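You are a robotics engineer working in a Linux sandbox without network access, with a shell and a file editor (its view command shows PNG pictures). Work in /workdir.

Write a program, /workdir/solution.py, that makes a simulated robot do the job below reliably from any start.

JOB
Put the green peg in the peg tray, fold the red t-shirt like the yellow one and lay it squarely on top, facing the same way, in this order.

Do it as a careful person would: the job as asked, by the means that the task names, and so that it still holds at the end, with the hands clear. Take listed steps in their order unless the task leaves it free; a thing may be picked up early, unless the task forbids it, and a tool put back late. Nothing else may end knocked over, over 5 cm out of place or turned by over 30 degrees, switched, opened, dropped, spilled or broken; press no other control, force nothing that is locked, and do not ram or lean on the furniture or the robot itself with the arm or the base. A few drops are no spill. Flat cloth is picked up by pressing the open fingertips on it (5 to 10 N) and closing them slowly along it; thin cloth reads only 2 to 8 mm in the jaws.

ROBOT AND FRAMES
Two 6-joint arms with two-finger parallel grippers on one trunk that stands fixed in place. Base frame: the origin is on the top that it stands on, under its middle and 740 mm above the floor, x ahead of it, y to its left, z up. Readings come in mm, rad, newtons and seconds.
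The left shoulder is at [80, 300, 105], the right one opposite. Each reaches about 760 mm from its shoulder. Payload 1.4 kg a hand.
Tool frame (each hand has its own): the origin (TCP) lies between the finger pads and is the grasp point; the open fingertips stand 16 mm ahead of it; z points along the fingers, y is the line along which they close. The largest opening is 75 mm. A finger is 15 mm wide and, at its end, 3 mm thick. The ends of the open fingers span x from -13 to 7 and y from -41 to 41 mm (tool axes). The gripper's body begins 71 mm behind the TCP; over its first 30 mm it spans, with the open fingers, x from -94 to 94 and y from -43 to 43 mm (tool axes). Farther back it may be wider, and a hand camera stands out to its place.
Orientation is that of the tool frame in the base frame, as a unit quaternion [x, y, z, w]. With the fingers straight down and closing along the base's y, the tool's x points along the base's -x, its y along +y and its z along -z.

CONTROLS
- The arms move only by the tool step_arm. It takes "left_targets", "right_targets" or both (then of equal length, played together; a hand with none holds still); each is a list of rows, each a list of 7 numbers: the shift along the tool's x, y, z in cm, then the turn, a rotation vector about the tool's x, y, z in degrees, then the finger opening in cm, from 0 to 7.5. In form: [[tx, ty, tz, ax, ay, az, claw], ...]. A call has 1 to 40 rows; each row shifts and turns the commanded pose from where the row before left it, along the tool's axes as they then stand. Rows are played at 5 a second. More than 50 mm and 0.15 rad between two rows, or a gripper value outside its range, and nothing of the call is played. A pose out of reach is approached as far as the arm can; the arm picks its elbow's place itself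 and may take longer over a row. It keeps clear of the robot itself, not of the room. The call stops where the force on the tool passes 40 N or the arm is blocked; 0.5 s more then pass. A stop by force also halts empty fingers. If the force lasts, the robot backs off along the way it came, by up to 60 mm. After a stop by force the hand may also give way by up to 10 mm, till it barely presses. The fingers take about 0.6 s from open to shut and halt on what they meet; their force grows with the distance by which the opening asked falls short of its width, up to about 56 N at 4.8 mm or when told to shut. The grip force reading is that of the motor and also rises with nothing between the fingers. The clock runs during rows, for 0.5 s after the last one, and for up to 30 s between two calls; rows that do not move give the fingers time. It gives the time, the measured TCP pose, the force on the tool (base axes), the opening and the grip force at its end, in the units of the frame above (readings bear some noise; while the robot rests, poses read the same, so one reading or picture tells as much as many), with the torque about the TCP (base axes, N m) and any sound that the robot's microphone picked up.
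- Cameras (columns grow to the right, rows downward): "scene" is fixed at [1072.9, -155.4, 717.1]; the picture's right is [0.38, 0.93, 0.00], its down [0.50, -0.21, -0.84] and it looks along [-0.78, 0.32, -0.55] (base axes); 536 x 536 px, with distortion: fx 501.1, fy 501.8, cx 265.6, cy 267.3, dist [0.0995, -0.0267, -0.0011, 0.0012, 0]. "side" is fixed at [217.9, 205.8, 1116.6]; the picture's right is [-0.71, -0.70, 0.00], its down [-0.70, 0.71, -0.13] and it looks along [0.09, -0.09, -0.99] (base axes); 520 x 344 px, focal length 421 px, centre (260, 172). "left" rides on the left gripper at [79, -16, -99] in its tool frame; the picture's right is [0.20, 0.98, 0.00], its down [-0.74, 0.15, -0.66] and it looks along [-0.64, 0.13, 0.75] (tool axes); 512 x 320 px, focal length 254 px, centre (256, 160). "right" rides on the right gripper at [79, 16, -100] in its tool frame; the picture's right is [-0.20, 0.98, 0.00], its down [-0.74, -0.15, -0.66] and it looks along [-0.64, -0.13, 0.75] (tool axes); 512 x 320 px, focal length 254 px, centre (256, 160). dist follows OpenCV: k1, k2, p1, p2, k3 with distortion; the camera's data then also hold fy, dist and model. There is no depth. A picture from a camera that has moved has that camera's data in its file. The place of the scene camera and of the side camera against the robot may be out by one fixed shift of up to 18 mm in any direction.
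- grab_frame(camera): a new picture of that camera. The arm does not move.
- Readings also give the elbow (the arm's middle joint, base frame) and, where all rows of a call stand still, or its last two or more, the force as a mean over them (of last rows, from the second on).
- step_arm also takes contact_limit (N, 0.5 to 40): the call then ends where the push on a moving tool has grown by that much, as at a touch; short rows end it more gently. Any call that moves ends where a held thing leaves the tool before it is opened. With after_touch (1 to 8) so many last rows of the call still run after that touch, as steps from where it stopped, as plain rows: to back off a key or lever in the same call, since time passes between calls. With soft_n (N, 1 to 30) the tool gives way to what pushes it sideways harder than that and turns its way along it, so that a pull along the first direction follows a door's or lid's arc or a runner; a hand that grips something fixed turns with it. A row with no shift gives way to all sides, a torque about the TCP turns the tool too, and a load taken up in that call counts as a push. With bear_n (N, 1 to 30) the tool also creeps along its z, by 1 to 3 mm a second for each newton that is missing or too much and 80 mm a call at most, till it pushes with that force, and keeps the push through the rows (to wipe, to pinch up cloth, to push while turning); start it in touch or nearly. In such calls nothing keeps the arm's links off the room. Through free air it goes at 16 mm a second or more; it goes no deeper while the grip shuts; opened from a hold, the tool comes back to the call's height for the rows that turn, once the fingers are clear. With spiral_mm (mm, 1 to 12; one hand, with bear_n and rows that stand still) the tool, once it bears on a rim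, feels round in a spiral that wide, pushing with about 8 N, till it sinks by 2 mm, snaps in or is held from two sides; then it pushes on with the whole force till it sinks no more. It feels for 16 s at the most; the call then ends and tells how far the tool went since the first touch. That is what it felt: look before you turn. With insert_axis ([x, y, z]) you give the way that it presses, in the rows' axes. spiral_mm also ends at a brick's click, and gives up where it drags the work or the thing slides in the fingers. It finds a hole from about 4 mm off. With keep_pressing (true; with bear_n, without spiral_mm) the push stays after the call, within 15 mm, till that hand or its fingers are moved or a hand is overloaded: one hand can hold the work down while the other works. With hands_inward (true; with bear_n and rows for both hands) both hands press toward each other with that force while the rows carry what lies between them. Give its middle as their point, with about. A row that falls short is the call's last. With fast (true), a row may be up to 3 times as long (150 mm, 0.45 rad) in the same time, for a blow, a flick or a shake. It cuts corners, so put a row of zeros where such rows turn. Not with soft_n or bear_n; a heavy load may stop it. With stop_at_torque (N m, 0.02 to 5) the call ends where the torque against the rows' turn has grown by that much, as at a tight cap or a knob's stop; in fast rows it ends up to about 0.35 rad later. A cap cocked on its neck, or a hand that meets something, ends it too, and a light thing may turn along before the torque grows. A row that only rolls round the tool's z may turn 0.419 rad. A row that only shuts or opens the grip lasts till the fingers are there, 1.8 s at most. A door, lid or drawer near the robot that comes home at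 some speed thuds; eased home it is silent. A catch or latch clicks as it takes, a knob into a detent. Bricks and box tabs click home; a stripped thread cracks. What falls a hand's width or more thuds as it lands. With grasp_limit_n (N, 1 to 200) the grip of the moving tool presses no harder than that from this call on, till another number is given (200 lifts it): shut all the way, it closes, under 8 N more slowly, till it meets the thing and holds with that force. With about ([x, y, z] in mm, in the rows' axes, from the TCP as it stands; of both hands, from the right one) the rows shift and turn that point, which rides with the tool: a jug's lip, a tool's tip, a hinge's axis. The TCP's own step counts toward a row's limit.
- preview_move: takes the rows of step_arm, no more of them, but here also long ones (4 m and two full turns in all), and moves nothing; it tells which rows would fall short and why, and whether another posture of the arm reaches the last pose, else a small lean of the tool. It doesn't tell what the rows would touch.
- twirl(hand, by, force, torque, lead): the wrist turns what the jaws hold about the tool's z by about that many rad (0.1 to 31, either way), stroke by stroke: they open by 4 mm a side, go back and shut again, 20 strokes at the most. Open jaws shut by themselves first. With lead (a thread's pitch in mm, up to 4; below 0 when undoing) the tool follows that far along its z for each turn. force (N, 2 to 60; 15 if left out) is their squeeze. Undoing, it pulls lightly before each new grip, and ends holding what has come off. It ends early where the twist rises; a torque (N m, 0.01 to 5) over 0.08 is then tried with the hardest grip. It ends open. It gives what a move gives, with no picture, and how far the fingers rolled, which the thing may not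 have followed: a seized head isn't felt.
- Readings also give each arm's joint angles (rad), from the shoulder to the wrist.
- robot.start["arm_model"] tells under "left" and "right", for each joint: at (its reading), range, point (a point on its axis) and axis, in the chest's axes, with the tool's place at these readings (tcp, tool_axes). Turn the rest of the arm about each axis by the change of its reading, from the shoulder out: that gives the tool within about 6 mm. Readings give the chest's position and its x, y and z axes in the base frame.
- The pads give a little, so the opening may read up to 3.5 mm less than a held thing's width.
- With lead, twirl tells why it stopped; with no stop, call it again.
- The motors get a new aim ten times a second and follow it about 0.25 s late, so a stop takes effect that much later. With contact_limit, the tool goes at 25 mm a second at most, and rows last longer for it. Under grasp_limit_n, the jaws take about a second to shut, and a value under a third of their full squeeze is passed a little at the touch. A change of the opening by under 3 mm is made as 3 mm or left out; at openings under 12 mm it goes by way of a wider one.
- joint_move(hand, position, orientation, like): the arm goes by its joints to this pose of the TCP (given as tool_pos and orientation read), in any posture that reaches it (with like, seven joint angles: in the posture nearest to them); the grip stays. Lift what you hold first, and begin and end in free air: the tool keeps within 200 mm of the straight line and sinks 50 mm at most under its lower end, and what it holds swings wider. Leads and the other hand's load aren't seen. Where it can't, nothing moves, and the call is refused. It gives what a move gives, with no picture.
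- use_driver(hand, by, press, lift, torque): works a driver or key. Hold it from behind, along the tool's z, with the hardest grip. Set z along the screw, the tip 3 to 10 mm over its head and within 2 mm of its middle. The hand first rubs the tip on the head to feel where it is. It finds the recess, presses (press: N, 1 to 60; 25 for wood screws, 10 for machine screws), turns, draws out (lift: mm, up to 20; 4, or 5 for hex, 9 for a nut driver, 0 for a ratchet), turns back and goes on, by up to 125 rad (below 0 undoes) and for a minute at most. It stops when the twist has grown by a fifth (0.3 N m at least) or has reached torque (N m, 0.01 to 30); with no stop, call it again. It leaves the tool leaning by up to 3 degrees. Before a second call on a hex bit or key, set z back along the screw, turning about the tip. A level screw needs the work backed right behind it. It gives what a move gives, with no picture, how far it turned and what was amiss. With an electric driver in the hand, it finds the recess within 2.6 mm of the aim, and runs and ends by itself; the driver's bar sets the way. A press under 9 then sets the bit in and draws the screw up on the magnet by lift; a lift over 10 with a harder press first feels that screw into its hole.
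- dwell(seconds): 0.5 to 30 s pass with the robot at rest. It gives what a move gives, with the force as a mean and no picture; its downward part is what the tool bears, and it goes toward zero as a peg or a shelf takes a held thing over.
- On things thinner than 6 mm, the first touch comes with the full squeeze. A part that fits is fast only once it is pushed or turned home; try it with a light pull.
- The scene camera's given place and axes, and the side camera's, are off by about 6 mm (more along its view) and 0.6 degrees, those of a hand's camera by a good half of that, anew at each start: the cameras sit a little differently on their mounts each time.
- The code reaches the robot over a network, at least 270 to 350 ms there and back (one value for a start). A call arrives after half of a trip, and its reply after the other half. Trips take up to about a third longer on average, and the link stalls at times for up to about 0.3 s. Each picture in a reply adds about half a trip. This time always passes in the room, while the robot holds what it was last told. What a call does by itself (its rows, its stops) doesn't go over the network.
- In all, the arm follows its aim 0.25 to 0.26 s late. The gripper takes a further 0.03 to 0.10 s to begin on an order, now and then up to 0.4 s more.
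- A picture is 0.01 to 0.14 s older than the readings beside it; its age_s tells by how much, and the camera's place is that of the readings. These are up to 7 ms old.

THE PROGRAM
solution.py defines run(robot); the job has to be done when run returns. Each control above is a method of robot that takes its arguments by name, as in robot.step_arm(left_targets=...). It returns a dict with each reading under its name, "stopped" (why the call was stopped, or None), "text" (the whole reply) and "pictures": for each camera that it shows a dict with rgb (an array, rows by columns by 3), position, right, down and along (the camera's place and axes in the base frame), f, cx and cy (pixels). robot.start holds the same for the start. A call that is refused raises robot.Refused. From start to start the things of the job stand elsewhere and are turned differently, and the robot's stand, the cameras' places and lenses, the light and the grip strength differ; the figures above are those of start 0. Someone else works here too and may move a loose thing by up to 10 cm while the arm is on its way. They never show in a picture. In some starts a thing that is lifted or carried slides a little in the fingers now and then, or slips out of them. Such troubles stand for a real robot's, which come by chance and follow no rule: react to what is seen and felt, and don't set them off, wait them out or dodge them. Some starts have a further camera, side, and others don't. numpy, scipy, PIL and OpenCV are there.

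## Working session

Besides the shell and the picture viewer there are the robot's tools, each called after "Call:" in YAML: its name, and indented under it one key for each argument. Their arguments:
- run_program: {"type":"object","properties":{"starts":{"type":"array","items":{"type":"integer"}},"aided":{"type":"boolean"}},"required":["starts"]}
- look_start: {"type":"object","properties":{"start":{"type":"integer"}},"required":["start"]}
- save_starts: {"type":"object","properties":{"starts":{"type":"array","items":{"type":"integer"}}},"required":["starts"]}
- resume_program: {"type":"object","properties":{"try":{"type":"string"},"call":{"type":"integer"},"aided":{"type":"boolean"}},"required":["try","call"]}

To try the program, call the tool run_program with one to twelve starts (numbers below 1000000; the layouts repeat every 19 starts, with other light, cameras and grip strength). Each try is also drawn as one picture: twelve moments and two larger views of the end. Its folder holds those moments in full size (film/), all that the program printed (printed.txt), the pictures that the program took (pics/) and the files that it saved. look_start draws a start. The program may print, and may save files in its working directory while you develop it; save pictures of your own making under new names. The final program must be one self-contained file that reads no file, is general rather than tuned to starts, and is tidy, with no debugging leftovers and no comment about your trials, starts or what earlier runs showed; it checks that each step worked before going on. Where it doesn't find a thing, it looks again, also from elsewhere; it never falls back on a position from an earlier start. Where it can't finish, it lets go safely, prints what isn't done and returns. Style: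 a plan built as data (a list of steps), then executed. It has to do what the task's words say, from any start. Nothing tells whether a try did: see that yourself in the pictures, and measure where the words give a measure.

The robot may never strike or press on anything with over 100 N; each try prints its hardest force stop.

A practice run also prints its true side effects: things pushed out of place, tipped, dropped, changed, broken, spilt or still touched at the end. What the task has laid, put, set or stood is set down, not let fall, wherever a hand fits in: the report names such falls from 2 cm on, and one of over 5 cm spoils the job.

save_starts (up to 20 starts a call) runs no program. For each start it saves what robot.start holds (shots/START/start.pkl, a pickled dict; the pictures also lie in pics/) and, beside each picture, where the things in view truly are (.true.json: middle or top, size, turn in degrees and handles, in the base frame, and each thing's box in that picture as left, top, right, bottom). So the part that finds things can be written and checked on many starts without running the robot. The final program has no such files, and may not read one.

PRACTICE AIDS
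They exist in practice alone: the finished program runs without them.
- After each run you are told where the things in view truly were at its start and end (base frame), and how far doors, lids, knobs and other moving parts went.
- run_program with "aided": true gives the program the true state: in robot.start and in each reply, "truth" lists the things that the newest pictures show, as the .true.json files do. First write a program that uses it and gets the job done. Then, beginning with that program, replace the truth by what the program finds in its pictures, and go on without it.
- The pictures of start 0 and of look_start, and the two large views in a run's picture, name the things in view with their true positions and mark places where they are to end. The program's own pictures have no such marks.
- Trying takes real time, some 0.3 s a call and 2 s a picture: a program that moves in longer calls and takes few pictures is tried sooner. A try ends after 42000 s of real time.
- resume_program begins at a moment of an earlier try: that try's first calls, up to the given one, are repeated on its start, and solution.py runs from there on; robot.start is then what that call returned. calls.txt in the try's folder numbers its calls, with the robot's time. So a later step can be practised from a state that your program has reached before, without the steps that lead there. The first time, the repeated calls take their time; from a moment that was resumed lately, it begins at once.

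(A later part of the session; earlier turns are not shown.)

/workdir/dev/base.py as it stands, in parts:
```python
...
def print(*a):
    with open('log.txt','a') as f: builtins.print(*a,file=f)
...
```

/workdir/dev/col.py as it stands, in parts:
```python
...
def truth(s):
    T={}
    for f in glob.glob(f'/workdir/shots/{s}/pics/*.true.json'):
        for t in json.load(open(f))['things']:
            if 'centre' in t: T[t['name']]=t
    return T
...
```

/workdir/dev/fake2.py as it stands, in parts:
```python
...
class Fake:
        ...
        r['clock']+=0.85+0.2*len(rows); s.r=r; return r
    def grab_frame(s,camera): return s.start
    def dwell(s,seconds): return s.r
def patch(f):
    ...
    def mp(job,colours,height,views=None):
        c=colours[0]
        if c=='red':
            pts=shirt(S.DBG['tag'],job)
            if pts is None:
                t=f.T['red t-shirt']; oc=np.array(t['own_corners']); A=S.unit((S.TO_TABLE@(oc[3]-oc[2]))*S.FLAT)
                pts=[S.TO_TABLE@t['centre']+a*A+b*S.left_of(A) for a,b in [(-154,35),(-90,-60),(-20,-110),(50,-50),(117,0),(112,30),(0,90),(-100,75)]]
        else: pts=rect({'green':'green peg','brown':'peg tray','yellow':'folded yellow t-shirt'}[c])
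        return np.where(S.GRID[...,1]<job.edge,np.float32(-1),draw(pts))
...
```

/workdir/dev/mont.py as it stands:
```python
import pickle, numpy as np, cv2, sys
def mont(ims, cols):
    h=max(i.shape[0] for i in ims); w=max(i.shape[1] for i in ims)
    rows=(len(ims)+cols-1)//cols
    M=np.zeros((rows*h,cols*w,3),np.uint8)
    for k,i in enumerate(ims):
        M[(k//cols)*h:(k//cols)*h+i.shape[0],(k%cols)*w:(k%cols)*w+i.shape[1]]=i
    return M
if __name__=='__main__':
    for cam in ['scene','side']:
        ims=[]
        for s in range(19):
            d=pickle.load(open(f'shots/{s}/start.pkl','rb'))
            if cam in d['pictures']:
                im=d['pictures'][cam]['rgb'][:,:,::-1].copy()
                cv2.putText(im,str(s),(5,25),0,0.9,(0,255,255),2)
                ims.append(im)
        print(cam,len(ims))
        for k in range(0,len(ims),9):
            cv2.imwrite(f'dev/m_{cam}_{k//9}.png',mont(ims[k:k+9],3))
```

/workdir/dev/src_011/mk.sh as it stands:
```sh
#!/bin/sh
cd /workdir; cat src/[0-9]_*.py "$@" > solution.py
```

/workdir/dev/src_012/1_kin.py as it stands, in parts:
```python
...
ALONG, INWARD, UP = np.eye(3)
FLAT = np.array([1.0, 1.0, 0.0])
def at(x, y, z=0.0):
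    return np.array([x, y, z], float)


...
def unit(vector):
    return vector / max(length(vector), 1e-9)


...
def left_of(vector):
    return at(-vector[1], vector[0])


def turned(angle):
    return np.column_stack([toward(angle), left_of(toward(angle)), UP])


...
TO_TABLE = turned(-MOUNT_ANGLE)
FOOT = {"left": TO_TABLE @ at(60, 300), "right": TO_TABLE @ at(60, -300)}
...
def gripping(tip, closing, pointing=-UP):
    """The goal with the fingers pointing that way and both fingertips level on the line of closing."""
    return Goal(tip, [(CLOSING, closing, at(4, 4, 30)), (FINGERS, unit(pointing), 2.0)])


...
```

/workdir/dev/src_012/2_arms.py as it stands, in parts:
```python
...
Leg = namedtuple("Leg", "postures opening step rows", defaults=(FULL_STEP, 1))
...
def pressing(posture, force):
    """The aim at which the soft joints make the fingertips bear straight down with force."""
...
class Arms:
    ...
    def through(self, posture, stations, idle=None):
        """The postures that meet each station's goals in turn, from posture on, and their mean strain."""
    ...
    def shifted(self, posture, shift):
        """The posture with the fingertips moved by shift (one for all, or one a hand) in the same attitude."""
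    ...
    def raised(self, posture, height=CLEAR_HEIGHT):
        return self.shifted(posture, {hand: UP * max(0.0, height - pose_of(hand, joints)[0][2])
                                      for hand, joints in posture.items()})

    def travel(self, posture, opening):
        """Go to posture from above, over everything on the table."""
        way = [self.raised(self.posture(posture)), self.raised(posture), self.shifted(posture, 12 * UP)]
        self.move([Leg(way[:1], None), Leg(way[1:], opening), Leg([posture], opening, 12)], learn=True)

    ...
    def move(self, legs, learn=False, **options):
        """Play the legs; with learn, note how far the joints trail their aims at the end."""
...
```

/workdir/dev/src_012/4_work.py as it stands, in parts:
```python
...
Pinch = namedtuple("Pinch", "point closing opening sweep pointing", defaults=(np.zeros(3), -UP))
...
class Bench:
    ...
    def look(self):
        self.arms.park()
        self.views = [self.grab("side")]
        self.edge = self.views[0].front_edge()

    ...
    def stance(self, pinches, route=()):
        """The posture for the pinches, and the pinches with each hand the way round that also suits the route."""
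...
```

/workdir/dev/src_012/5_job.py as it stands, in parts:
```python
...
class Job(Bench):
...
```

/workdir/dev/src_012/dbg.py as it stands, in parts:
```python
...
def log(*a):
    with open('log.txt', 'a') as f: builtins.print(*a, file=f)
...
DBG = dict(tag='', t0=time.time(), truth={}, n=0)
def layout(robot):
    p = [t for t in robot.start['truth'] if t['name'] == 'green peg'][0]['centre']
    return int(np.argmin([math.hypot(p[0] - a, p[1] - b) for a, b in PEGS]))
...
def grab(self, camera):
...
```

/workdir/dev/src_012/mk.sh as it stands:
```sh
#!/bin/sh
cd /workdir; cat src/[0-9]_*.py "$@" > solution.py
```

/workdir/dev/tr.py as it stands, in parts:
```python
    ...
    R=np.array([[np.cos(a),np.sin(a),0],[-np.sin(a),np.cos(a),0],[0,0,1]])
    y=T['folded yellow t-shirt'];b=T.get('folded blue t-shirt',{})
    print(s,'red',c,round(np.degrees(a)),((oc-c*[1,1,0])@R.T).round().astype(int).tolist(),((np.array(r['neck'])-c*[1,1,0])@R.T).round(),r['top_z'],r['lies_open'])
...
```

```bash
cd /workdir; python3 - <<'E'
import sys; sys.path.insert(0,'dev')
from col import truth
T=truth(8)
for k in ('folded yellow t-shirt','folded blue t-shirt','red t-shirt'): print(T[k])
E
cat > dev/r13.py <<'E'
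ORDER=[0,1,2,3,4,5,7,8,9,11,12,14]
def slabs(job,cam='side'):
    job.grab(cam); out=[]
    for n in ('folded yellow t-shirt','folded blue t-shirt'):
        t=DBG['truth'][n]; out.append((TO_TABLE@t['centre'],t['yaw']-45))
    return out
def report(job,name,before):
    now=slabs(job)
    log('TEST',name,*[f"{c} d={b[0]-a[0]} turn={b[1]-a[1]:.0f}" for c,a,b in zip(('yellow','blue'),before,now)]); return now
def stroke(job,pts,closing,opening,force=0,pointing=-UP,step=12):
    arms=job.arms
    if closing is None:
        closing=left_of(unit((pts[0]-FOOT['left'])*FLAT))
    posture,p=job.stance({'left':Pinch(pts[0],closing,opening,pointing=pointing)})
    closing=p['left'].closing
    arms.travel(arms.shifted(posture,(62-pts[0][2])*UP),opening)
    arms.move([Leg([arms.shifted(posture,12*UP)],opening,12)],learn=True)
    ps=arms.through(posture,[{'left':gripping(q,closing,pointing)} for q in pts])[0]
    pr=(lambda q:pressing(q,force)) if force else (lambda q:q)
    arms.move([Leg([ps[0]],opening,8),Leg([pr(ps[0])],opening,8)])
    arms.move([Leg([pr(q) for q in ps[1:]],opening,step)])
    arms.move([Leg([arms.shifted(arms.posture(['left']),30*UP)],opening,12),Leg([arms.raised(ps[-1])],opening)])
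def run(robot):
    n=layout(robot); k=ORDER.index(n); job=Job(robot); job.look(); DBG['tag']='pile'
    for t in robot.start['truth']:
        if 'centre' in t: DBG['truth'].setdefault(t['name'],t)
    s=slabs(job); log('START',n,s)
    def attempt(name,*a,**kw):
        nonlocal s
        try: stroke(job,*a,**kw)
        except Setback as e:
            log('   SETBACK',e); job.arms.move([Leg([job.arms.raised(job.arms.posture(['left']))],None)])
        s=report(job,name,s)
    def P(i,a,b,z): return s[i][0]*FLAT+turned(math.radians(s[i][1]))@at(a,b,z)
    F=(3,8,16)[k%3]; op=(0,60)[k//3%2]
    attempt(f'top F{F} open{op}',[P(0,-40,0,42),P(0,-40,0,42)-at(25,0),P(0,-40,0,42)-at(50,0)],INWARD,op,F)
    d=(s[0][0]-s[1][0])[0]
    attempt('push yellow',[P(0,-125,0,33),P(0,-110,0,33),P(0,-95+35-d,0,33)],INWARD,60)
    attempt(f'ledge F{F}',[P(1,-82,0,21),P(1,-82,0,21)-at(30,0),P(1,-82,0,21)-at(60,0)],INWARD,op,F)
    attempt('push both',[P(1,-130,0,9),P(1,-110,0,9),P(1,-95+70,0,9)],INWARD,70)
    attempt('hook',[P(0,95+22,50,26),P(0,95+10,50,22),P(0,95-30,50,12),P(0,95-70,50,10),P(0,95-110,50,10)],None,0)
    job.look(); job.grab('scene')
E
src/mk.sh src/dbg.py dev/r13.py; sed -i 's/^    def grab_frame(s,camera): return s.start/    def grab_frame(s,camera): return s.start/' dev/fake2.py; python3 dev/fake2.py 0 8 2>&1 | tail -40
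```

```text
{'name': 'folded yellow t-shirt', 'centre': [672.0, 448.0, 31.0], 'size': [189.0, 229.0, 21.0], 'yaw': 46.0, 'tilt': 0, 'foot_top_z': [21.0, 42.0], 'box': [233, 239, 315, 296]}
{'name': 'folded blue t-shirt', 'centre': [671.0, 445.0, 10.0], 'size': [189.0, 229.0, 21.0], 'yaw': 43.0, 'tilt': 0, 'foot_top_z': [-2.0, 22.0], 'box': [229, 223, 316, 269]}
{'name': 'red t-shirt', 'centre': [405.0, 144.0, 26.0], 'corners': [[506.0, 136.0, 31.0], [425.0, 277.0, 7.0], [296.0, 110.0, 8.0], [438.0, 31.0, 5.0]], 'top_z': 73.0, 'own_corners': [[401.0, 162.0, 1.0], [372.0, 102.0, 1.0], [355.0, 63.0, 5.0], [429.0, 240.0, 1.0]], 'lies_open': 0.24, 'neck': [310.0, 79.0, 1.0], 'box': [0, 0, 232, 174]}
start 0 cpu 0.9 clock 58.8
START 0 [(array([ 635., -222.,   31.]), 1.0), (array([ 632.2, -223.4,   10. ]), -2.0)]
TEST top F3 open0 yellow d=[0. 0. 0.] turn=0 blue d=[0. 0. 0.] turn=0
TEST push yellow yellow d=[0. 0. 0.] turn=0 blue d=[0. 0. 0.] turn=0
TEST ledge F3 yellow d=[0. 0. 0.] turn=0 blue d=[0. 0. 0.] turn=0
TEST push both yellow d=[0. 0. 0.] turn=0 blue d=[0. 0. 0.] turn=0
   STANCE pile left [ 751.1 -170.    26. ] tilt 34 off 1 slant -0.0
TEST hook yellow d=[0. 0. 0.] turn=0 blue d=[0. 0. 0.] turn=0
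start 8 cpu 0.9 clock 62.2
START 8 [(array([ 792. , -158.4,   31. ]), 1.0), (array([ 789.1, -159.8,   10. ]), -2.0)]
   STANCE pile left [ 752.  -159.1   42. ] tilt 38 off 2 slant -0.5
TEST top F8 open0 yellow d=[0. 0. 0.] turn=0 blue d=[0. 0. 0.] turn=0
TEST push yellow yellow d=[0. 0. 0.] turn=0 blue d=[0. 0. 0.] turn=0
TEST ledge F8 yellow d=[0. 0. 0.] turn=0 blue d=[0. 0. 0.] turn=0
TEST push both yellow d=[0. 0. 0.] turn=0 blue d=[0. 0. 0.] turn=0
   STANCE pile left [ 908.1 -106.4   26. ] tilt 59 off 0 slant -0.0
TEST hook yellow d=[0. 0. 0.] turn=0 blue d=[0. 0. 0.] turn=0
```

Call:
run_program:
  starts: [0,1,2,3,4,5,7,8,9,11,12,14]
  aided: true

```text
start 0: the program ran to its end; ended at 66 s after 36 calls; force stops 0; side effects: none; picture: runs/013_start0/film.png
truly, at the start (base frame, mm): green peg middle [252.0, -82.0, 8.0], turned 65.0 degrees; peg tray top [421.0, 533.0, 5.0], turned 42.0 degrees; red t-shirt middle [318.0, 105.0, 26.0], its own corners (two of the hem, then the upper outer ends) [[306.0, 119.0, 1.0], [310.0, 52.0, 1.0], [313.0, 10.0, 5.0], [293.0, 200.0, 1.0]], the middle of its top edge [266.0, 2.0, 1.0], 24% lying open; folded yellow t-shirt middle [606.0, 292.0, 31.0], turned 46.0 degrees; folded blue t-shirt middle [605.0, 289.0, 10.0], turned 43.0 degrees; peg tray middle [421.0, 533.0, 15.0], turned 42.0 degrees; blue peg middle [410.0, 552.0, 13.0], turned 45.0 degrees
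truly, at the end (base frame, mm): green peg middle [252.0, -82.0, 8.0], turned 65.0 degrees; peg tray top [421.0, 533.0, 5.0], turned 42.0 degrees; red t-shirt middle [318.0, 105.0, 26.0], its own corners (two of the hem, then the upper outer ends) [[306.0, 119.0, 1.0], [310.0, 52.0, 1.0], [313.0, 10.0, 5.0], [293.0, 200.0, 1.0]], the middle of its top edge [266.0, 2.0, 1.0], 24% lying open; blue peg middle [410.0, 552.0, 13.0], turned 45.0 degrees; peg tray middle [421.0, 533.0, 15.0], turned 42.0 degrees

start 1: the program ran to its end; ended at 68 s after 36 calls; force stops 0; side effects: wj pile was pushed out of place; picture: runs/013_start1/film.png
truly, at the start (base frame, mm): green peg middle [206.0, -194.0, 8.0], turned 13.0 degrees; peg tray top [354.0, 400.0, 5.0], turned 45.0 degrees; red t-shirt middle [334.0, 126.0, 26.0], its own corners (two of the hem, then the upper outer ends) [[331.0, 145.0, 1.0], [298.0, 87.0, 1.0], [278.0, 50.0, 5.0], [365.0, 220.0, 1.0]], the middle of its top edge [235.0, 68.0, 1.0], 24% lying open; peg tray middle [354.0, 400.0, 15.0], turned 45.0 degrees; blue peg middle [342.0, 420.0, 13.0], turned 48.0 degrees; folded yellow t-shirt middle [573.0, 264.0, 31.0], turned 41.0 degrees; folded blue t-shirt middle [575.0, 263.0, 10.0], turned 38.0 degrees
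truly, at the end (base frame, mm): green peg middle [206.0, -194.0, 8.0], turned 13.0 degrees; peg tray top [354.0, 400.0, 5.0], turned 45.0 degrees; red t-shirt middle [345.0, 134.0, 23.0], its own corners (two of the hem, then the upper outer ends) [[337.0, 149.0, 1.0], [308.0, 92.0, 1.0], [287.0, 56.0, 6.0], [372.0, 228.0, 1.0]], the middle of its top edge [241.0, 76.0, 2.0], 25% lying open; blue peg middle [342.0, 420.0, 13.0], turned 48.0 degrees; peg tray middle [354.0, 400.0, 15.0], turned 45.0 degrees

start 2: the program ran to its end; ended at 69 s after 34 calls; force stops 0; side effects: wj pile was pushed out of place; picture: runs/013_start2/film.png
truly, at the start (base frame, mm): green peg middle [263.0, -172.0, 8.0], turned -179.0 degrees; peg tray top [401.0, 439.0, 5.0], turned 61.0 degrees; red t-shirt middle [369.0, 138.0, 26.0], its own corners (two of the hem, then the upper outer ends) [[369.0, 157.0, 1.0], [328.0, 104.0, 1.0], [302.0, 70.0, 5.0], [414.0, 226.0, 1.0]], the middle of its top edge [262.0, 95.0, 1.0], 24% lying open; peg tray middle [401.0, 439.0, 15.0], turned 61.0 degrees; blue peg middle [384.0, 454.0, 13.0], turned 64.0 degrees; folded yellow t-shirt middle [663.0, 351.0, 31.0], turned 50.0 degrees; folded blue t-shirt middle [658.0, 347.0, 10.0], turned 47.0 degrees
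truly, at the end (base frame, mm): green peg middle [263.0, -172.0, 8.0], turned -179.0 degrees; peg tray top [401.0, 439.0, 5.0], turned 61.0 degrees; red t-shirt middle [369.0, 138.0, 26.0], its own corners (two of the hem, then the upper outer ends) [[369.0, 157.0, 1.0], [328.0, 104.0, 1.0], [302.0, 70.0, 5.0], [414.0, 226.0, 1.0]], the middle of its top edge [262.0, 95.0, 1.0], 24% lying open; blue peg middle [384.0, 454.0, 13.0], turned 64.0 degrees; peg tray middle [401.0, 439.0, 15.0], turned 61.0 degrees

start 3: the program ran to its end; ended at 70 s after 36 calls; force stops 0; side effects: none; picture: runs/013_start3/film.png
truly, at the start (base frame, mm): green peg middle [315.0, -24.0, 8.0], turned 12.0 degrees; peg tray top [390.0, 568.0, 5.0], turned 9.0 degrees; red t-shirt middle [294.0, 173.0, 26.0], its own corners (two of the hem, then the upper outer ends) [[281.0, 187.0, 1.0], [284.0, 121.0, 1.0], [287.0, 78.0, 5.0], [270.0, 269.0, 1.0]], the middle of its top edge [241.0, 71.0, 1.0], 24% lying open; peg tray middle [390.0, 568.0, 15.0], turned 9.0 degrees; folded yellow t-shirt middle [660.0, 421.0, 31.0], turned 41.0 degrees; folded blue t-shirt middle [661.0, 420.0, 10.0], turned 39.0 degrees; blue peg middle [391.0, 590.0, 13.0], turned 12.0 degrees
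truly, at the end (base frame, mm): green peg middle [315.0, -24.0, 8.0], turned 12.0 degrees; peg tray top [390.0, 568.0, 5.0], turned 9.0 degrees; red t-shirt middle [294.0, 173.0, 26.0], its own corners (two of the hem, then the upper outer ends) [[281.0, 187.0, 1.0], [284.0, 121.0, 1.0], [287.0, 78.0, 5.0], [270.0, 269.0, 1.0]], the middle of its top edge [241.0, 71.0, 1.0], 24% lying open; blue peg middle [391.0, 590.0, 13.0], turned 12.0 degrees; peg tray middle [390.0, 568.0, 15.0], turned 9.0 degrees

start 4: the program ran to its end; ended at 68 s after 36 calls; force stops 0; side effects: none; picture: runs/013_start4/film.png
truly, at the start (base frame, mm): green peg middle [235.0, -58.0, 8.0], turned 9.0 degrees; peg tray top [349.0, 503.0, 5.0], turned 50.0 degrees; red t-shirt middle [322.0, 81.0, 26.0], its own corners (two of the hem, then the upper outer ends) [[316.0, 99.0, 1.0], [296.0, 35.0, 1.0], [283.0, -5.0, 5.0], [333.0, 179.0, 1.0]], the middle of its top edge [237.0, 4.0, 1.0], 24% lying open; peg tray middle [349.0, 503.0, 15.0], turned 50.0 degrees; folded yellow t-shirt middle [615.0, 364.0, 31.0], turned 46.0 degrees; folded blue t-shirt middle [614.0, 361.0, 10.0], turned 43.0 degrees; blue peg middle [336.0, 521.0, 13.0], turned 53.0 degrees
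truly, at the end (base frame, mm): green peg middle [235.0, -58.0, 8.0], turned 9.0 degrees; peg tray top [349.0, 503.0, 5.0], turned 50.0 degrees; red t-shirt middle [322.0, 81.0, 26.0], its own corners (two of the hem, then the upper outer ends) [[316.0, 99.0, 1.0], [296.0, 35.0, 1.0], [283.0, -5.0, 5.0], [333.0, 179.0, 1.0]], the middle of its top edge [237.0, 4.0, 1.0], 24% lying open; blue peg middle [336.0, 521.0, 13.0], turned 53.0 degrees; peg tray middle [349.0, 503.0, 15.0], turned 50.0 degrees

start 5: the program ran to its end; ended at 69 s after 36 calls; force stops 0; side effects: wj pile was pushed out of place; picture: runs/013_start5/film.png
truly, at the start (base frame, mm): green peg middle [181.0, -95.0, 8.0], turned 174.0 degrees; peg tray top [321.0, 423.0, 5.0], turned 76.0 degrees; red t-shirt middle [230.0, 71.0, 26.0], its own corners (two of the hem, then the upper outer ends) [[219.0, 87.0, 1.0], [213.0, 20.0, 1.0], [210.0, -22.0, 5.0], [219.0, 169.0, 1.0]], the middle of its top edge [163.0, -23.0, 1.0], 24% lying open; folded yellow t-shirt middle [541.0, 309.0, 31.0], turned 52.0 degrees; folded blue t-shirt middle [536.0, 304.0, 10.0], turned 50.0 degrees; peg tray middle [321.0, 423.0, 15.0], turned 76.0 degrees; blue peg middle [301.0, 433.0, 13.0], turned 79.0 degrees
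truly, at the end (base frame, mm): green peg middle [181.0, -95.0, 8.0], turned 174.0 degrees; peg tray top [321.0, 423.0, 5.0], turned 76.0 degrees; red t-shirt middle [230.0, 71.0, 26.0], its own corners (two of the hem, then the upper outer ends) [[219.0, 87.0, 1.0], [213.0, 20.0, 1.0], [210.0, -22.0, 5.0], [219.0, 169.0, 1.0]], the middle of its top edge [163.0, -23.0, 1.0], 24% lying open; blue peg middle [301.0, 433.0, 13.0], turned 79.0 degrees; peg tray middle [321.0, 423.0, 15.0], turned 76.0 degrees

start 7: the program ran to its end; ended at 63 s after 34 calls; force stops 0; side effects: wj pile was pushed out of place; wj pile was pushed out of place; picture: runs/013_start7/film.png
truly, at the start (base frame, mm): green peg middle [225.0, 153.0, 8.0], turned -87.0 degrees; peg tray top [386.0, 538.0, 5.0], turned 30.0 degrees; red t-shirt middle [406.0, 141.0, 26.0], its own corners (two of the hem, then the upper outer ends) [[400.0, 159.0, 1.0], [377.0, 96.0, 1.0], [363.0, 56.0, 5.0], [420.0, 239.0, 1.0]], the middle of its top edge [317.0, 67.0, 1.0], 24% lying open; peg tray middle [386.0, 538.0, 15.0], turned 30.0 degrees; blue peg middle [379.0, 560.0, 13.0], turned 33.0 degrees; folded yellow t-shirt middle [691.0, 381.0, 31.0], turned 52.0 degrees; folded blue t-shirt middle [685.0, 376.0, 10.0], turned 50.0 degrees
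truly, at the end (base frame, mm): green peg middle [225.0, 153.0, 8.0], turned -87.0 degrees; peg tray top [386.0, 538.0, 5.0], turned 30.0 degrees; red t-shirt middle [406.0, 141.0, 26.0], its own corners (two of the hem, then the upper outer ends) [[400.0, 159.0, 1.0], [377.0, 96.0, 1.0], [363.0, 56.0, 5.0], [420.0, 239.0, 1.0]], the middle of its top edge [317.0, 67.0, 1.0], 24% lying open; blue peg middle [379.0, 560.0, 13.0], turned 33.0 degrees; peg tray middle [386.0, 538.0, 15.0], turned 30.0 degrees

start 8: the program ran to its end; ended at 71 s after 35 calls; force stops 0; side effects: wj pile was pushed out of place; wj pile was pushed out of place; picture: runs/013_start8/film.png
truly, at the start (base frame, mm): green peg middle [117.0, 15.0, 8.0], turned 165.0 degrees; peg tray top [410.0, 508.0, 5.0], turned 29.0 degrees; red t-shirt middle [405.0, 144.0, 26.0], its own corners (two of the hem, then the upper outer ends) [[401.0, 162.0, 1.0], [372.0, 102.0, 1.0], [355.0, 63.0, 5.0], [429.0, 240.0, 1.0]], the middle of its top edge [310.0, 79.0, 1.0], 24% lying open; peg tray middle [410.0, 508.0, 15.0], turned 29.0 degrees; blue peg middle [404.0, 530.0, 13.0], turned 32.0 degrees; folded yellow t-shirt middle [672.0, 448.0, 31.0], turned 46.0 degrees; folded blue t-shirt middle [671.0, 445.0, 10.0], turned 43.0 degrees
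truly, at the end (base frame, mm): green peg middle [117.0, 15.0, 8.0], turned 165.0 degrees; peg tray top [410.0, 508.0, 5.0], turned 29.0 degrees; red t-shirt middle [405.0, 144.0, 26.0], its own corners (two of the hem, then the upper outer ends) [[401.0, 162.0, 1.0], [372.0, 102.0, 1.0], [355.0, 63.0, 5.0], [429.0, 240.0, 1.0]], the middle of its top edge [310.0, 79.0, 1.0], 24% lying open; blue peg middle [404.0, 530.0, 13.0], turned 32.0 degrees; peg tray middle [410.0, 508.0, 15.0], turned 29.0 degrees

start 9: the program ran to its end; ended at 77 s after 36 calls; force stops 0; side effects: wj pile was pushed out of place; picture: runs/013_start9/film.png
truly, at the start (base frame, mm): green peg middle [317.0, -69.0, 8.0], turned -4.0 degrees; peg tray top [485.0, 485.0, 5.0], turned 32.0 degrees; red t-shirt middle [353.0, 203.0, 26.0], its own corners (two of the hem, then the upper outer ends) [[342.0, 218.0, 1.0], [336.0, 152.0, 1.0], [334.0, 110.0, 5.0], [341.0, 301.0, 1.0]], the middle of its top edge [287.0, 109.0, 1.0], 24% lying open; peg tray middle [485.0, 485.0, 15.0], turned 32.0 degrees; blue peg middle [477.0, 506.0, 13.0], turned 35.0 degrees; folded yellow t-shirt middle [676.0, 366.0, 31.0], turned 45.0 degrees; folded blue t-shirt middle [675.0, 363.0, 10.0], turned 43.0 degrees
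truly, at the end (base frame, mm): green peg middle [317.0, -69.0, 8.0], turned -4.0 degrees; peg tray top [485.0, 485.0, 5.0], turned 32.0 degrees; red t-shirt middle [353.0, 203.0, 26.0], its own corners (two of the hem, then the upper outer ends) [[342.0, 218.0, 1.0], [336.0, 152.0, 1.0], [334.0, 110.0, 5.0], [341.0, 301.0, 1.0]], the middle of its top edge [287.0, 109.0, 1.0], 24% lying open; blue peg middle [477.0, 506.0, 13.0], turned 35.0 degrees; peg tray middle [485.0, 485.0, 15.0], turned 32.0 degrees

start 11: the program ran to its end; ended at 66 s after 35 calls; force stops 0; side effects: wj pile was pushed out of place; picture: runs/013_start11/film.png
truly, at the start (base frame, mm): green peg middle [171.0, 18.0, 8.0], turned -142.0 degrees; peg tray top [388.0, 495.0, 5.0], turned 28.0 degrees; red t-shirt middle [348.0, 209.0, 26.0], its own corners (two of the hem, then the upper outer ends) [[343.0, 227.0, 1.0], [314.0, 167.0, 1.0], [296.0, 129.0, 5.0], [373.0, 304.0, 1.0]], the middle of its top edge [252.0, 145.0, 1.0], 24% lying open; peg tray middle [388.0, 495.0, 15.0], turned 28.0 degrees; blue peg middle [382.0, 516.0, 13.0], turned 31.0 degrees; folded yellow t-shirt middle [666.0, 438.0, 31.0], turned 51.0 degrees; folded blue t-shirt middle [661.0, 433.0, 10.0], turned 49.0 degrees
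truly, at the end (base frame, mm): green peg middle [171.0, 18.0, 8.0], turned -142.0 degrees; peg tray top [388.0, 495.0, 5.0], turned 28.0 degrees; red t-shirt middle [348.0, 209.0, 26.0], its own corners (two of the hem, then the upper outer ends) [[343.0, 227.0, 1.0], [314.0, 167.0, 1.0], [296.0, 129.0, 5.0], [373.0, 304.0, 1.0]], the middle of its top edge [252.0, 145.0, 1.0], 24% lying open; blue peg middle [382.0, 516.0, 13.0], turned 31.0 degrees; peg tray middle [388.0, 495.0, 15.0], turned 28.0 degrees

start 12: the program ran to its end; ended at 67 s after 36 calls; force stops 0; side effects: wj pile was pushed out of place; picture: runs/013_start12/film.png
truly, at the start (base frame, mm): green peg middle [165.0, 81.0, 8.0], turned -24.0 degrees; peg tray top [386.0, 547.0, 5.0], turned 71.0 degrees; red t-shirt middle [341.0, 133.0, 26.0], its own corners (two of the hem, then the upper outer ends) [[329.0, 149.0, 1.0], [327.0, 82.0, 1.0], [326.0, 40.0, 5.0], [324.0, 231.0, 1.0]], the middle of its top edge [279.0, 36.0, 1.0], 24% lying open; folded yellow t-shirt middle [608.0, 310.0, 31.0], turned 43.0 degrees; folded blue t-shirt middle [608.0, 308.0, 10.0], turned 41.0 degrees; peg tray middle [386.0, 547.0, 15.0], turned 71.0 degrees; blue peg middle [367.0, 559.0, 13.0], turned 74.0 degrees
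truly, at the end (base frame, mm): green peg middle [165.0, 81.0, 8.0], turned -24.0 degrees; peg tray top [386.0, 547.0, 5.0], turned 71.0 degrees; red t-shirt middle [341.0, 133.0, 26.0], its own corners (two of the hem, then the upper outer ends) [[329.0, 149.0, 1.0], [327.0, 82.0, 1.0], [326.0, 40.0, 5.0], [324.0, 231.0, 1.0]], the middle of its top edge [279.0, 36.0, 1.0], 24% lying open; blue peg middle [367.0, 559.0, 13.0], turned 74.0 degrees; peg tray middle [386.0, 547.0, 15.0], turned 71.0 degrees

start 14: the program ran to its end; ended at 69 s after 35 calls; force stops 0; side effects: wj pile was pushed out of place; picture: runs/013_start14/film.png
truly, at the start (base frame, mm): green peg middle [156.0, -32.0, 8.0], turned -65.0 degrees; peg tray top [375.0, 478.0, 5.0], turned 38.0 degrees; red t-shirt middle [390.0, 152.0, 26.0], its own corners (two of the hem, then the upper outer ends) [[387.0, 170.0, 1.0], [355.0, 111.0, 1.0], [336.0, 74.0, 5.0], [419.0, 246.0, 1.0]], the middle of its top edge [293.0, 91.0, 1.0], 24% lying open; peg tray middle [375.0, 478.0, 15.0], turned 38.0 degrees; blue peg middle [365.0, 498.0, 13.0], turned 41.0 degrees; folded yellow t-shirt middle [643.0, 351.0, 31.0], turned 48.0 degrees; folded blue t-shirt middle [640.0, 348.0, 10.0], turned 45.0 degrees
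truly, at the end (base frame, mm): green peg middle [156.0, -32.0, 8.0], turned -65.0 degrees; peg tray top [375.0, 478.0, 5.0], turned 38.0 degrees; red t-shirt middle [390.0, 152.0, 26.0], its own corners (two of the hem, then the upper outer ends) [[387.0, 170.0, 1.0], [355.0, 111.0, 1.0], [336.0, 74.0, 5.0], [419.0, 246.0, 1.0]], the middle of its top edge [293.0, 91.0, 1.0], 24% lying open; blue peg middle [365.0, 498.0, 13.0], turned 41.0 degrees; peg tray middle [375.0, 478.0, 15.0], turned 38.0 degrees
```

```bash
cd /workdir; for s in 0 1 2 3 4 5 7 8 9 11 12 14; do grep -E "START|TEST|SETBACK|Error" runs/013_start$s/log.txt | cut -c1-200; done; echo; grep -vE "truth" runs/013_start2/log.txt | cut -c1-220 | head -70
```

```text
START 0 [(array([ 635., -222.,   31.]), 1.0), (array([ 632.2, -223.4,   10. ]), -2.0)]
TEST top F3 open0 yellow d=[-35.4   5.7   0. ] turn=0 blue d=[-34.6   6.4   0. ] turn=0
TEST push yellow yellow d=[33.2 -0.7  0. ] turn=-2 blue d=[ 0.7 -0.7  0. ] turn=0
TEST ledge F3 yellow d=[-14.1   0.    0. ] turn=-1 blue d=[-14.8   0.7   0. ] turn=0
TEST push both yellow d=[64.3  0.7  0. ] turn=0 blue d=[65.1  0.   0. ] turn=-1
TEST hook yellow d=[-82.  -32.5   0. ] turn=30 blue d=[-53.  -14.8   0. ] turn=21
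START 1 [(array([ 591.8, -218.5,   31. ]), -4.0), (array([ 592.6, -220.6,   10. ]), -7.0)]
TEST top F8 open0 yellow d=[-31.1   7.1   0. ] turn=2 blue d=[-31.1   7.1   0. ] turn=2
TEST push yellow yellow d=[35.4  2.8  0. ] turn=-1 blue d=[4.2 0.  0. ] turn=0
TEST ledge F8 yellow d=[-26.9   1.4   0. ] turn=-1 blue d=[-28.3   2.8   0. ] turn=-1
TEST push both yellow d=[67.9 -0.   0. ] turn=3 blue d=[65.8 -2.1  0. ] turn=4
TEST hook yellow d=[-85.6 -33.2   0. ] turn=26 blue d=[-77.8 -46.7   0. ] turn=25
START 2 [(array([ 717. , -220.6,   31. ]), 5.0), (array([ 710.6, -219.9,   10. ]), 2.0)]
TEST top F16 open0 yellow d=[-28.3   5.7   0. ] turn=0 blue d=[-26.9   5.7   0. ] turn=0
TEST push yellow yellow d=[33.9 -4.2  0. ] turn=-12 blue d=[ 6.4 -0.7  0. ] turn=-1
TEST ledge F16 yellow d=[0. 0. 0.] turn=2 blue d=[-36.1   0.7   0. ] turn=0
TEST push both yellow d=[ 69.3 -19.8   0. ] turn=-8 blue d=[ 75.  -14.1   0. ] turn=-8
   SETBACK stopped in row 4 (left hand): the arm was blocked (hand on something outside); the commanded pose is now the measured one
TEST hook yellow d=[ 56.6 -32.5  -3. ] turn=-31 blue d=[24.   2.8  2. ] turn=-9
START 3 [(array([ 764.4, -169. ,   31. ]), -4.0), (array([ 764.4, -170.4,   10. ]), -6.0)]
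TEST top F3 open60 yellow d=[-36.1  14.8   0. ] turn=9 blue d=[-40.3  16.3   0. ] turn=8
TEST push yellow yellow d=[30.4 -0.7  0. ] turn=-4 blue d=[ 2.1 -0.7  0. ] turn=0
TEST ledge F3 yellow d=[-16.3  -0.7   0. ] turn=-1 blue d=[-16.3   0.7   0. ] turn=0
TEST push both yellow d=[70.7 -7.1  0. ] turn=-3 blue d=[73.5 -8.5  0. ] turn=-3
TEST hook yellow d=[-96.2   0.    0. ] turn=28 blue d=[-54.4   3.5   0. ] turn=17
START 4 [(array([ 692.3, -177.5,   31. ]), 1.0), (array([ 689.4, -178.9,   10. ]), -2.0)]
TEST top F8 open60 yellow d=[-34.6  -0.7   0. ] turn=-3 blue d=[-31.8  -0.7   0. ] turn=-2
TEST push yellow yellow d=[34.6 -4.9  0. ] turn=-5 blue d=[14.8 -2.1  0. ] turn=-3
TEST ledge F8 yellow d=[-7.1  2.8  0. ] turn=0 blue d=[-11.3   1.4   0. ] turn=0
TEST push both yellow d=[73.5 -2.8  0. ] turn=3 blue d=[71.4 -3.5  0. ] turn=3
TEST hook yellow d=[-83.4 -21.2   0. ] turn=28 blue d=[-55.9 -10.6   0. ] turn=20
START 5 [(array([ 601., -164.,   31.]), 7.0), (array([ 594., -164.,   10.]), 5.0)]
TEST top F16 open60 yellow d=[-14.8  -3.5   0. ] turn=0 blue d=[-14.8  -3.5   0. ] turn=0
TEST push yellow yellow d=[24.7 -3.5  0. ] turn=-8 blue d=[2.8 0.  0. ] turn=-1
TEST ledge F16 yellow d=[-8.5  0.   0. ] turn=0 blue d=[-8.5 -0.   0. ] turn=0
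TEST push both yellow d=[52.3 -7.1  0. ] turn=-11 blue d=[62.2 -4.2  0. ] turn=-11
TEST hook yellow d=[-98.3  -7.8   0. ] turn=23 blue d=[-106.8  -14.8    0. ] turn=22
START 7 [(array([ 758. , -219.2,   31. ]), 7.0), (array([ 750.2, -218.5,   10. ]), 5.0)]
TEST top F3 open0 yellow d=[-38.9   0.7   0. ] turn=-2 blue d=[-36.1   0.7   0. ] turn=-3
TEST push yellow yellow d=[36.1 -0.7  0. ] turn=-14 blue d=[ 6.4 -0.7  0. ] turn=-2
TEST ledge F3 yellow d=[-18.4   1.4   0. ] turn=-1 blue d=[-18.4   1.4   0. ] turn=0
TEST push both yellow d=[ 75.  -14.1   0. ] turn=-5 blue d=[ 79.2 -12.7   0. ] turn=-5
   SETBACK stopped in row 4 (left hand): the arm was blocked (hand on something outside); the commanded pose is now the measured one
TEST hook yellow d=[ 69.3 -36.8   0. ] turn=-39 blue d=[50.9 -9.9  0. ] turn=-26
START 8 [(array([ 792. , -158.4,   31. ]), 1.0), (array([ 789.1, -159.8,   10. ]), -2.0)]
TEST top F8 open0 yellow d=[-35.4   5.7   0. ] turn=-2 blue d=[-34.6   4.9   0. ] turn=-1
TEST push yellow yellow d=[31.1  0.   0. ] turn=0 blue d=[17.  0.  0.] turn=0
TEST ledge F8 yellow d=[-12.7   0.    0. ] turn=-1 blue d=[-21.9   0.7   0. ] turn=1
TEST push both yellow d=[71.4 -9.2  0. ] turn=-3 blue d=[73.5 -7.1  0. ] turn=-3
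   SETBACK stopped in row 5 (left hand): the arm was blocked (hand on something outside); the commanded pose is now the measured one
TEST hook yellow d=[ 62.9 -55.9   0. ] turn=-53 blue d=[ 47.4 -14.8   0. ] turn=-28
START 9 [(array([ 736.8, -219.2,   31. ]), 0.0), (array([ 734. , -220.6,   10. ]), -2.0)]
TEST top F16 open0 yellow d=[-35.4   9.9   0. ] turn=1 blue d=[-35.4   9.9   0. ] turn=1
TEST push yellow yellow d=[33.2 -7.8  0. ] turn=-7 blue d=[32.5 -5.7  0. ] turn=-6
TEST ledge F16 yellow d=[0. 0. 0.] turn=0 blue d=[-0.7 -0.7  0. ] turn=0
TEST push both yellow d=[17.7 -4.9  0. ] turn=-2 blue d=[20.5 -4.9  0. ] turn=-2
TEST hook yellow d=[-98.3 -10.6   0. ] turn=24 blue d=[-95.5   6.4   0. ] turn=16
START 11 [(array([ 780.6, -161.2,   31. ]), 6.0), (array([ 773.6, -161.2,   10. ]), 4.0)]
TEST top F3 open60 yellow d=[-37.5  13.4   0. ] turn=8 blue d=[-37.5  12.    0. ] turn=7
TEST push yellow yellow d=[33.9  5.7  0. ] turn=-17 blue d=[7.8 2.1 0. ] turn=-2
TEST ledge F3 yellow d=[-16.3  -2.1   0. ] turn=0 blue d=[-16.3  -2.1   0. ] turn=0
TEST push both yellow d=[ 64.3 -13.4   0. ] turn=-13 blue d=[73.5 -9.9  0. ] turn=-13
   SETBACK stopped in row 5 (left hand): the arm was blocked (hand on something outside); the commanded pose is now the measured one
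TEST hook yellow d=[ 48.1 -24.   -2. ] turn=-24 blue d=[ 36.1 -12.    0. ] turn=-21
START 12 [(array([ 649.1, -210.7,   31. ]), -2.0), (array([ 647.7, -212.1,   10. ]), -4.0)]
TEST top F8 open60 yellow d=[-32.5  11.3   0. ] turn=5 blue d=[-34.6  12.    0. ] turn=4
TEST push yellow yellow d=[36.1 -0.7  0. ] turn=-3 blue d=[ 3.5 -0.7  0. ] turn=0
TEST ledge F8 yellow d=[-22.6  -1.4   0. ] turn=0 blue d=[-29.7  -1.4   0. ] turn=-1
TEST push both yellow d=[65.1  4.2  0. ] turn=1 blue d=[65.1  5.7  0. ] turn=1
TEST hook yellow d=[-74.2 -40.3   0. ] turn=32 blue d=[-67.2 -40.3   0. ] turn=19
START 14 [(array([ 702.9, -206.5,   31. ]), 3.0), (array([ 698.6, -206.5,   10. ]), 0.0)]
TEST top F16 open60 yellow d=[-26.9   8.5   0. ] turn=-1 blue d=[-24.7   6.4   0. ] turn=-1
TEST push yellow yellow d=[38.9 -4.9  0. ] turn=-17 blue d=[ 5.7 -0.   0. ] turn=-2
TEST ledge F16 yellow d=[-7.8  0.7  0. ] turn=0 blue d=[-7.8  0.7  0. ] turn=0
TEST push both yellow d=[ 77.1 -12.    0. ] turn=-4 blue d=[ 81.3 -10.6   0. ] turn=-3
   SETBACK stopped in row 5 (left hand): the arm was blocked (hand on something outside); the commanded pose is now the measured one
TEST hook yellow d=[ 29.7 -15.6  -2. ] turn=-15 blue d=[19.8 -7.1  0. ] turn=-9

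[3.3s real 8]  rows 12  
     left at [476.3 311.4 239.4] err [-1.1  5.1  6.4] jerr [-0.1 -1.   0.2 -1.2  1.5  0.8] tilt 47 open 75.0 F [0.7 1.  3.7]
     right at [-139.9 -539.7  252.4] err [-4.5 -2.7  6.8] jerr [ 0.  -0.7 -0.1 -1.1 -1.4 -0.7] tilt 47 open 75.0 F [ 2.  -0.2  5. ]
START 2 [(array([ 717. , -220.6,   31. ]), 5.0), (array([ 710.6, -219.9,   10. ]), 2.0)]
   STANCE pile left [ 677.2 -224.1   42. ] tilt 36 off 4 slant -0.5
[9.0s real 20] pile rows 19  
     left at [ 673.9 -223.    62.2] err [-3.2  1.1  0.2] jerr [ 0.2 -0.5  0.6  0.4 -1.  -0.4] tilt 37 open 0.0 F [-8.6  0.1 -2.7]
[10.3s real 23] pile rows 2  
     left at [ 682.4 -226.7   60. ] err [ 5.3 -2.6  6. ] jerr [-0.  -0.1 -0.4 -1.1  0.7  0.5] tilt 39 open 0.0 F [-11.2   0.7  -2.8]
[15.2s real 39] pile rows 20  
     left at [ 670.6 -221.1   35.1] err [ 45.5 -35.7  82.1] jerr [ 0.2 -6.2 -3.5 -6.9  2.7 -0.6] tilt 34 open 0.0 F [-6.   0.7 16.4]
[17.0s real 46] pile rows 5  
     left at [ 651.1 -222.5   37.5] err [ 63.6 -31.1  68.9] jerr [  1.1  -5.2  -2.7 -10.1   5.9  -0.6] tilt 32 open 0.0 F [ 7.9  2.7 14.6]
[20.6s real 59] pile rows 14  
     left at [ 626.2 -222.5  112. ] err [-0.9  1.6 -3. ] jerr [-0.4  0.6 -0.5  0.7  1.2  0.3] tilt 36 open 0.0 F [ 3.5 -0.8  0.5]
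TEST top F16 open0 yellow d=[-28.3   5.7   0. ] turn=0 blue d=[-26.9   5.7   0. ] turn=0
[23.5s real 65] pile rows 7  
     left at [ 568.7 -232.6   63.9] err [ 4.5 -6.7  1.9] jerr [ 0.1 -0.3  0.4 -2.1 -0.6  0.5] tilt 21 open 59.8 F [ 2.2 -1.9  1.8]
[24.8s real 67] pile rows 2  
     left at [ 561.7 -223.5   46. ] err [-2.5  2.3  1. ] jerr [-0.  -0.1 -0.2  1.  -0.1 -0.4] tilt 17 open 59.8 F [-10.2   3.2  -3.5]
[26.4s real 70] pile rows 4  
     left at [ 568.1 -232.2   35.8] err [ 3.9 -6.3  2.8] jerr [ 0.  -0.2 -0.1 -1.6 -0.4  0.7] tilt 17 open 59.8 F [-1.1 -0.5  1.9]
[28.5s real 76] pile rows 6  
     left at [ 628.9 -220.    35.6] err [4.9 0.6 2.6] jerr [ 0.1 -0.1 -0.2 -0.5  1.1  0.1] tilt 25 open 59.8 F [ 0.9 -1.4  3.4]
[30.7s real 82] pile rows 7  
     left at [ 622.6 -218.9  106.7] err [-1.4  1.8 -8.3] jerr [-0.3  0.8  0.3  0.3  0.7  0.5] tilt 34 open 59.8 F [ 2.8 -0.1  0. ]
TEST push yellow yellow d=[33.9 -4.2  0. ] turn=-12 blue d=[ 6.4 -0.7  0. ] turn=-1
   STANCE pile left [ 608.1 -216.4   21. ] tilt 19 off 11 slant -0.8
[33.3s real 87] pile rows 6  
     left at [ 611.  -222.2   60.9] err [ 2.9 -5.8 -1.1] jerr [-0.1  0.3 -0.  -1.3 -0.2 -0.7] tilt 24 open 0.0 F [ 1.9 -1.7  2.4]
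[34.9s real 90] pile rows 3  
     left at [ 606.7 -214.3   34.7] err [-1.5  2.   1.7] jerr [ 0.1 -0.9  1.3 -0.4 -0.2  0.5] tilt 20 open 0.0 F [0.4 0.  1.9]
[39.1s real 99] pile rows 17  
     left at [ 608.  -217.5   17. ] err [ 29.9 -30.8  60.3] jerr [ 0.  -5.3 -3.3 -3.7  0.7 -0.5] tilt 19 open 0.0 F [ 4.6 -0.2 20.3]
[40.9s real 106] pile rows 5  
     left at [ 561.2 -219.1   -0.1] err [ 25.1 -22.3  32.9] jerr [-0.1 -2.9 -2.6 -3.3  2.1  0.3] tilt 11 open 0.0 F [-0.1  2.1 10.3]
[43.8s real 113] pile rows 10  
     left at [ 549.8 -221.1  123.5] err [ 1.6 -4.7  8.5] jerr [-0.4 -0.6 -0.5 -0.8  0.7  0.3] tilt 24 open 0.0 F [ 5.4 -1.2  3.2]
TEST ledge F16 yellow d=[0. 0. 0.] turn=2 blue d=[-36.1   0.7   0. ] turn=0
[46.4s real 118] pile rows 6  
     left at [ 528.  -218.1   57.3] err [ 3.9 -1.6 -4.7] jerr [ 0.1 -0.3  1.6 -2.2  0.4  1.1] tilt 11 open 69.9 F [-7.2  0.  -0.8]
[47.9s real 120] pile rows 3  
     left at [ 522.9 -213.4   16.4] err [-1.2  3.1 -4.6] jerr [ 0.1  0.3  0.5  0.2  0.2 -0.4] tilt 3 open 69.9 F [-11.7   1.1  -2.8]
[49.6s real 123] pile rows 4  
     left at [ 528.  -223.5    8.6] err [ 3.9 -6.9 -0.4] jerr [-0.1 -0.1  0.2 -2.  -0.3  0.7] tilt 3 open 69.9 F [-11.2   0.1  -2.3]
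[52.4s real 131] pile rows 10  
     left at [ 621.9 -221.     7.2] err [-7.1 -6.3 -1.8] jerr [-0.7  0.2 -0.1  0.  -0.9  0.4] tilt 24 open 69.7 F [ 4.6 -2.5  2.6]
[54.7s real 139] pile rows 7  
     left at [ 627.5 -212.8  108.9] err [-1.6  1.9 -6.1] jerr [-0.2  0.5  0.4  0.2  0.5  0.5] tilt 36 open 69.9 F [3.2 0.3 0.9]
TEST push both yellow d=[ 69.3 -19.8   0. ] turn=-8 blue d=[ 75.  -14.1   0. ] turn=-8
   STANCE pile left [ 917.2 -216.6   26. ] tilt 74 off 0 slant 0.0
[58.6s real 150] pile rows 12  
     left at [ 921.6 -225.5  139.8] err [ 4.4 -8.9 77.8] jerr [-0.2 -3.2 -1.8 -4.4 -0.8 -0.4] tilt 88 open 0.0 F [-10.6  -3.9   7.9]
[60.8s real 159] pile rows 4 stopped in row 4 (left hand): the arm was blocked (hand on something outside); the commanded pose is now the measured one ['stops so far: 1', 'stopped in row 4 (left hand): the arm was blocke
     left at [ 923.7 -227.2  141.5] err [  6.5 -10.6 103.5] jerr [-0.3 -4.9 -1.9 -5.1 -0.4 -0.6] tilt 88 open 0.0 F [-3.2 -0.6  3. ]
   SETBACK stopped in row 4 (left hand): the arm was blocked (hand on something outside); the commanded pose is now the measured one
[62.1s real 166] pile rows 2  ['stops so far: 1']
     left at [ 924.1 -223.1  176.7] err [ 0.4  4.1 35.2] jerr [ 0.1 -0.8 -0.8 -4.   0.8 -0.2] tilt 106 open 0.0 F [1.4 1.  7.2]
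TEST hook yellow d=[ 56.6 -32.5  -3. ] turn=-31 blue d=[24.   2.8  2. ] turn=-9
[67.5s real 181] pile rows 20  ['stops so far: 1']
     left at [473.9 301.5 235.7] err [-3.6 -4.9  2.7] jerr [-1.3 -1.1 -0.   0.8  1.   0.2] tilt 46 open 0.0 F [ 2.  -0.5  2.5]
     right at [-128.9 -532.1  239.4] err [ 6.5  4.9 -6.2] jerr [0.1 0.3 0.3 1.1 1.9 0.7] tilt 44 open 75.0 F [-2.4 -0.3 -4.1]
```

```bash
cd /workdir
for s in 0 2 5 8 12 15; do echo start $s; grep -E "^==|truth|miss" runs/012_start$s/log.txt | sed -n '/fold_sides/,/lay_on_pile/p' | cut -c1-200; done; python3 dev/show.py 012 left fold_in_half raw 0 5 8 sc=1 cols=3; cp dev/o.png dev/o1.png;  python3 dev/show.py 012 right fold_in_half raw 0 5 8 sc=1 cols=3; python3 -c "
import cv2,numpy as np
cv2.imwrite('dev/o1.png',np.vstack([cv2.imread('dev/o1.png'),cv2.imread('dev/o.png')]))"
```

```text
start 0
== fold_sides 0 call 34
   miss right [  61.4 -236.5    3. ] -> [4.1 6.  0. ]
   miss left [ 406.  -285.1    3. ] -> [ 3.8 -2.   0. ]
   truth [[129, -228, 2], [124, -73, 141], [443, -91, 24], [441, -278, 13]] neck [491, -52, 61] open 0.53 top 158.0 
   truth [[129, -230, 7], [148, -339, 15], [455, -213, 12], [440, -293, 3]] neck [511, -235, 2] open 0.49 top 34.0 
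== fold_in_half 0 call 47
   miss left [ 293.5 -159.     6. ] -> [ 2.3 -1.7  0. ]
   miss right [ 297.2 -299.1    6. ] -> [ 6.3 -8.   0. ]
   truth [[346, -166, 2], [269, -344, 4], [356, -280, 9], [378, -205, 1]] neck [411, -237, 2] open 0.36 top 41.0 
== lay_on_pile 0 call 58
start 2
== fold_sides 0 call 33
   miss right [  67.6 -243.9    3. ] -> [ 2. 20.  0.]
   miss left [ 393.1 -311.9    3. ] -> [-1.9 10.   0. ]
   truth [[161, -183, 2], [126, -93, 124], [420, -99, 18], [408, -271, 7]] neck [484, -55, 76] open 0.43 top 165.0 
   truth [[184, -208, 2], [139, -255, 1], [446, -189, 5], [420, -305, 1]] neck [514, -244, 2] open 0.43 top 32.0 
== fold_in_half 0 call 46
   miss left [ 308.7 -162.6    6. ] -> [2.  8.4 0. ]
   miss right [ 294.1 -292.5    6. ] -> [ 2.1 10.2  0. ]
   truth [[363, -155, 18], [303, -343, 5], [348, -240, 3], [351, -229, 1]] neck [388, -234, 2] open 0.28 top 51.0 
== lay_on_pile 0 call 56
start 5
== fold_sides 0 call 34
   miss right [ -13.8 -142.9    3. ] -> [-16.3 -19.9   0. ]
   miss left [ 334.5 -293.8    3. ] -> [ -5.9 -10.    0. ]
   truth [[59, -166, 4], [53, -37, 100], [388, -39, 14], [392, -216, 7]] neck [455, 0, 69] open 0.5 top 159.0 
   truth [[48, -225, 2], [62, -267, 5], [380, -106, 6], [392, -247, 2]] neck [460, -144, 2] open 0.48 top 23.0 
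== fold_in_half 0 call 47
   miss left [ 248.  -112.9    6. ] -> [-8.8 -3.1  0. ]
   miss right [ 270.9 -243.3    6. ] -> [-14.  -8.   0.]
   truth [[313, -73, 3], [346, -264, 4], [337, -245, 8], [325, -126, 2]] neck [355, -164, 2] open 0.34 top 44.0 
== lay_on_pile 0 call 58
start 8
== fold_sides 0 call 34
   miss right [  61.1 -185.     3. ] -> [10. 12.  0.]
   miss left [ 392.1 -285.     3. ] -> [ 4.3 -0.   0. ]
   truth [[91, -154, 2], [112, -57, 132], [426, -49, 10], [434, -219, 1]] neck [490, 9, 64] open 0.5 top 151.0 
   truth [[95, -159, 2], [120, -253, 2], [441, -128, 5], [437, -257, 1]] neck [512, -191, 2] open 0.46 top 38.0 
== fold_in_half 0 call 47
   miss left [ 299.2 -112.9    6. ] -> [ 4. -0.  0.]
   miss right [ 293.  -247.1    6. ] -> [8.8 8.3 0. ]
   truth [[368, -113, 2], [298, -246, 2], [363, -303, 1], [380, -171, 1]] neck [410, -191, 2] open 0.34 top 46.0 
== lay_on_pile 0 call 58
start 12
== fold_sides 0 call 35
   miss right [  69.8 -229.2    3. ] -> [-9.9  6.   0. ]
   miss left [ 401.8 -301.8    3. ] -> [0. 4. 0.]
   truth [[140, -194, 2], [112, -99, 119], [402, -114, 22], [429, -260, 6]] neck [491, -40, 80] open 0.44 top 162.0 
   truth [[141, -231, 2], [122, -293, 2], [403, -177, 5], [433, -284, 1]] neck [501, -204, 2] open 0.42 top 38.0 
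== fold_in_half 0 call 47
   miss left [ 279.3 -151.     6. ] -> [-4.   2.9  0. ]
   miss right [ 287.5 -275.2    6. ] -> [-5.5  3.7  0. ]
   truth [[317, -124, 5], [335, -313, 2], [333, -281, 5], [360, -217, 1]] neck [389, -191, 2] open 0.34 top 40.0 
== lay_on_pile 0 call 58
start 15
== fold_sides 0 call 34
   miss right [  14.4 -235.6    3. ] -> [16.  6.  0.]
   miss left [ 369.5 -307.4    3. ] -> [2.1 2.  0. ]
   truth [[84, -221, 2], [29, -110, 118], [378, -106, 13], [384, -275, 7]] neck [434, -57, 77] open 0.53 top 163.0 
   truth [[88, -241, 1], [62, -332, 2], [389, -219, 6], [392, -318, 1]] neck [460, -274, 2] open 0.49 top 29.0 
== fold_in_half 0 call 46
   miss left [ 244.5 -189.     6. ] -> [-0.1  0.7  0. ]
   miss right [ 242.7 -327.     6. ] -> [12.  4.  0.]
   truth [[317, -202, 14], [322, -351, 11], [313, -286, 5], [319, -260, 3]] neck [351, -269, 2] open 0.31 top 39.0 
== lay_on_pile 0 call 56
```

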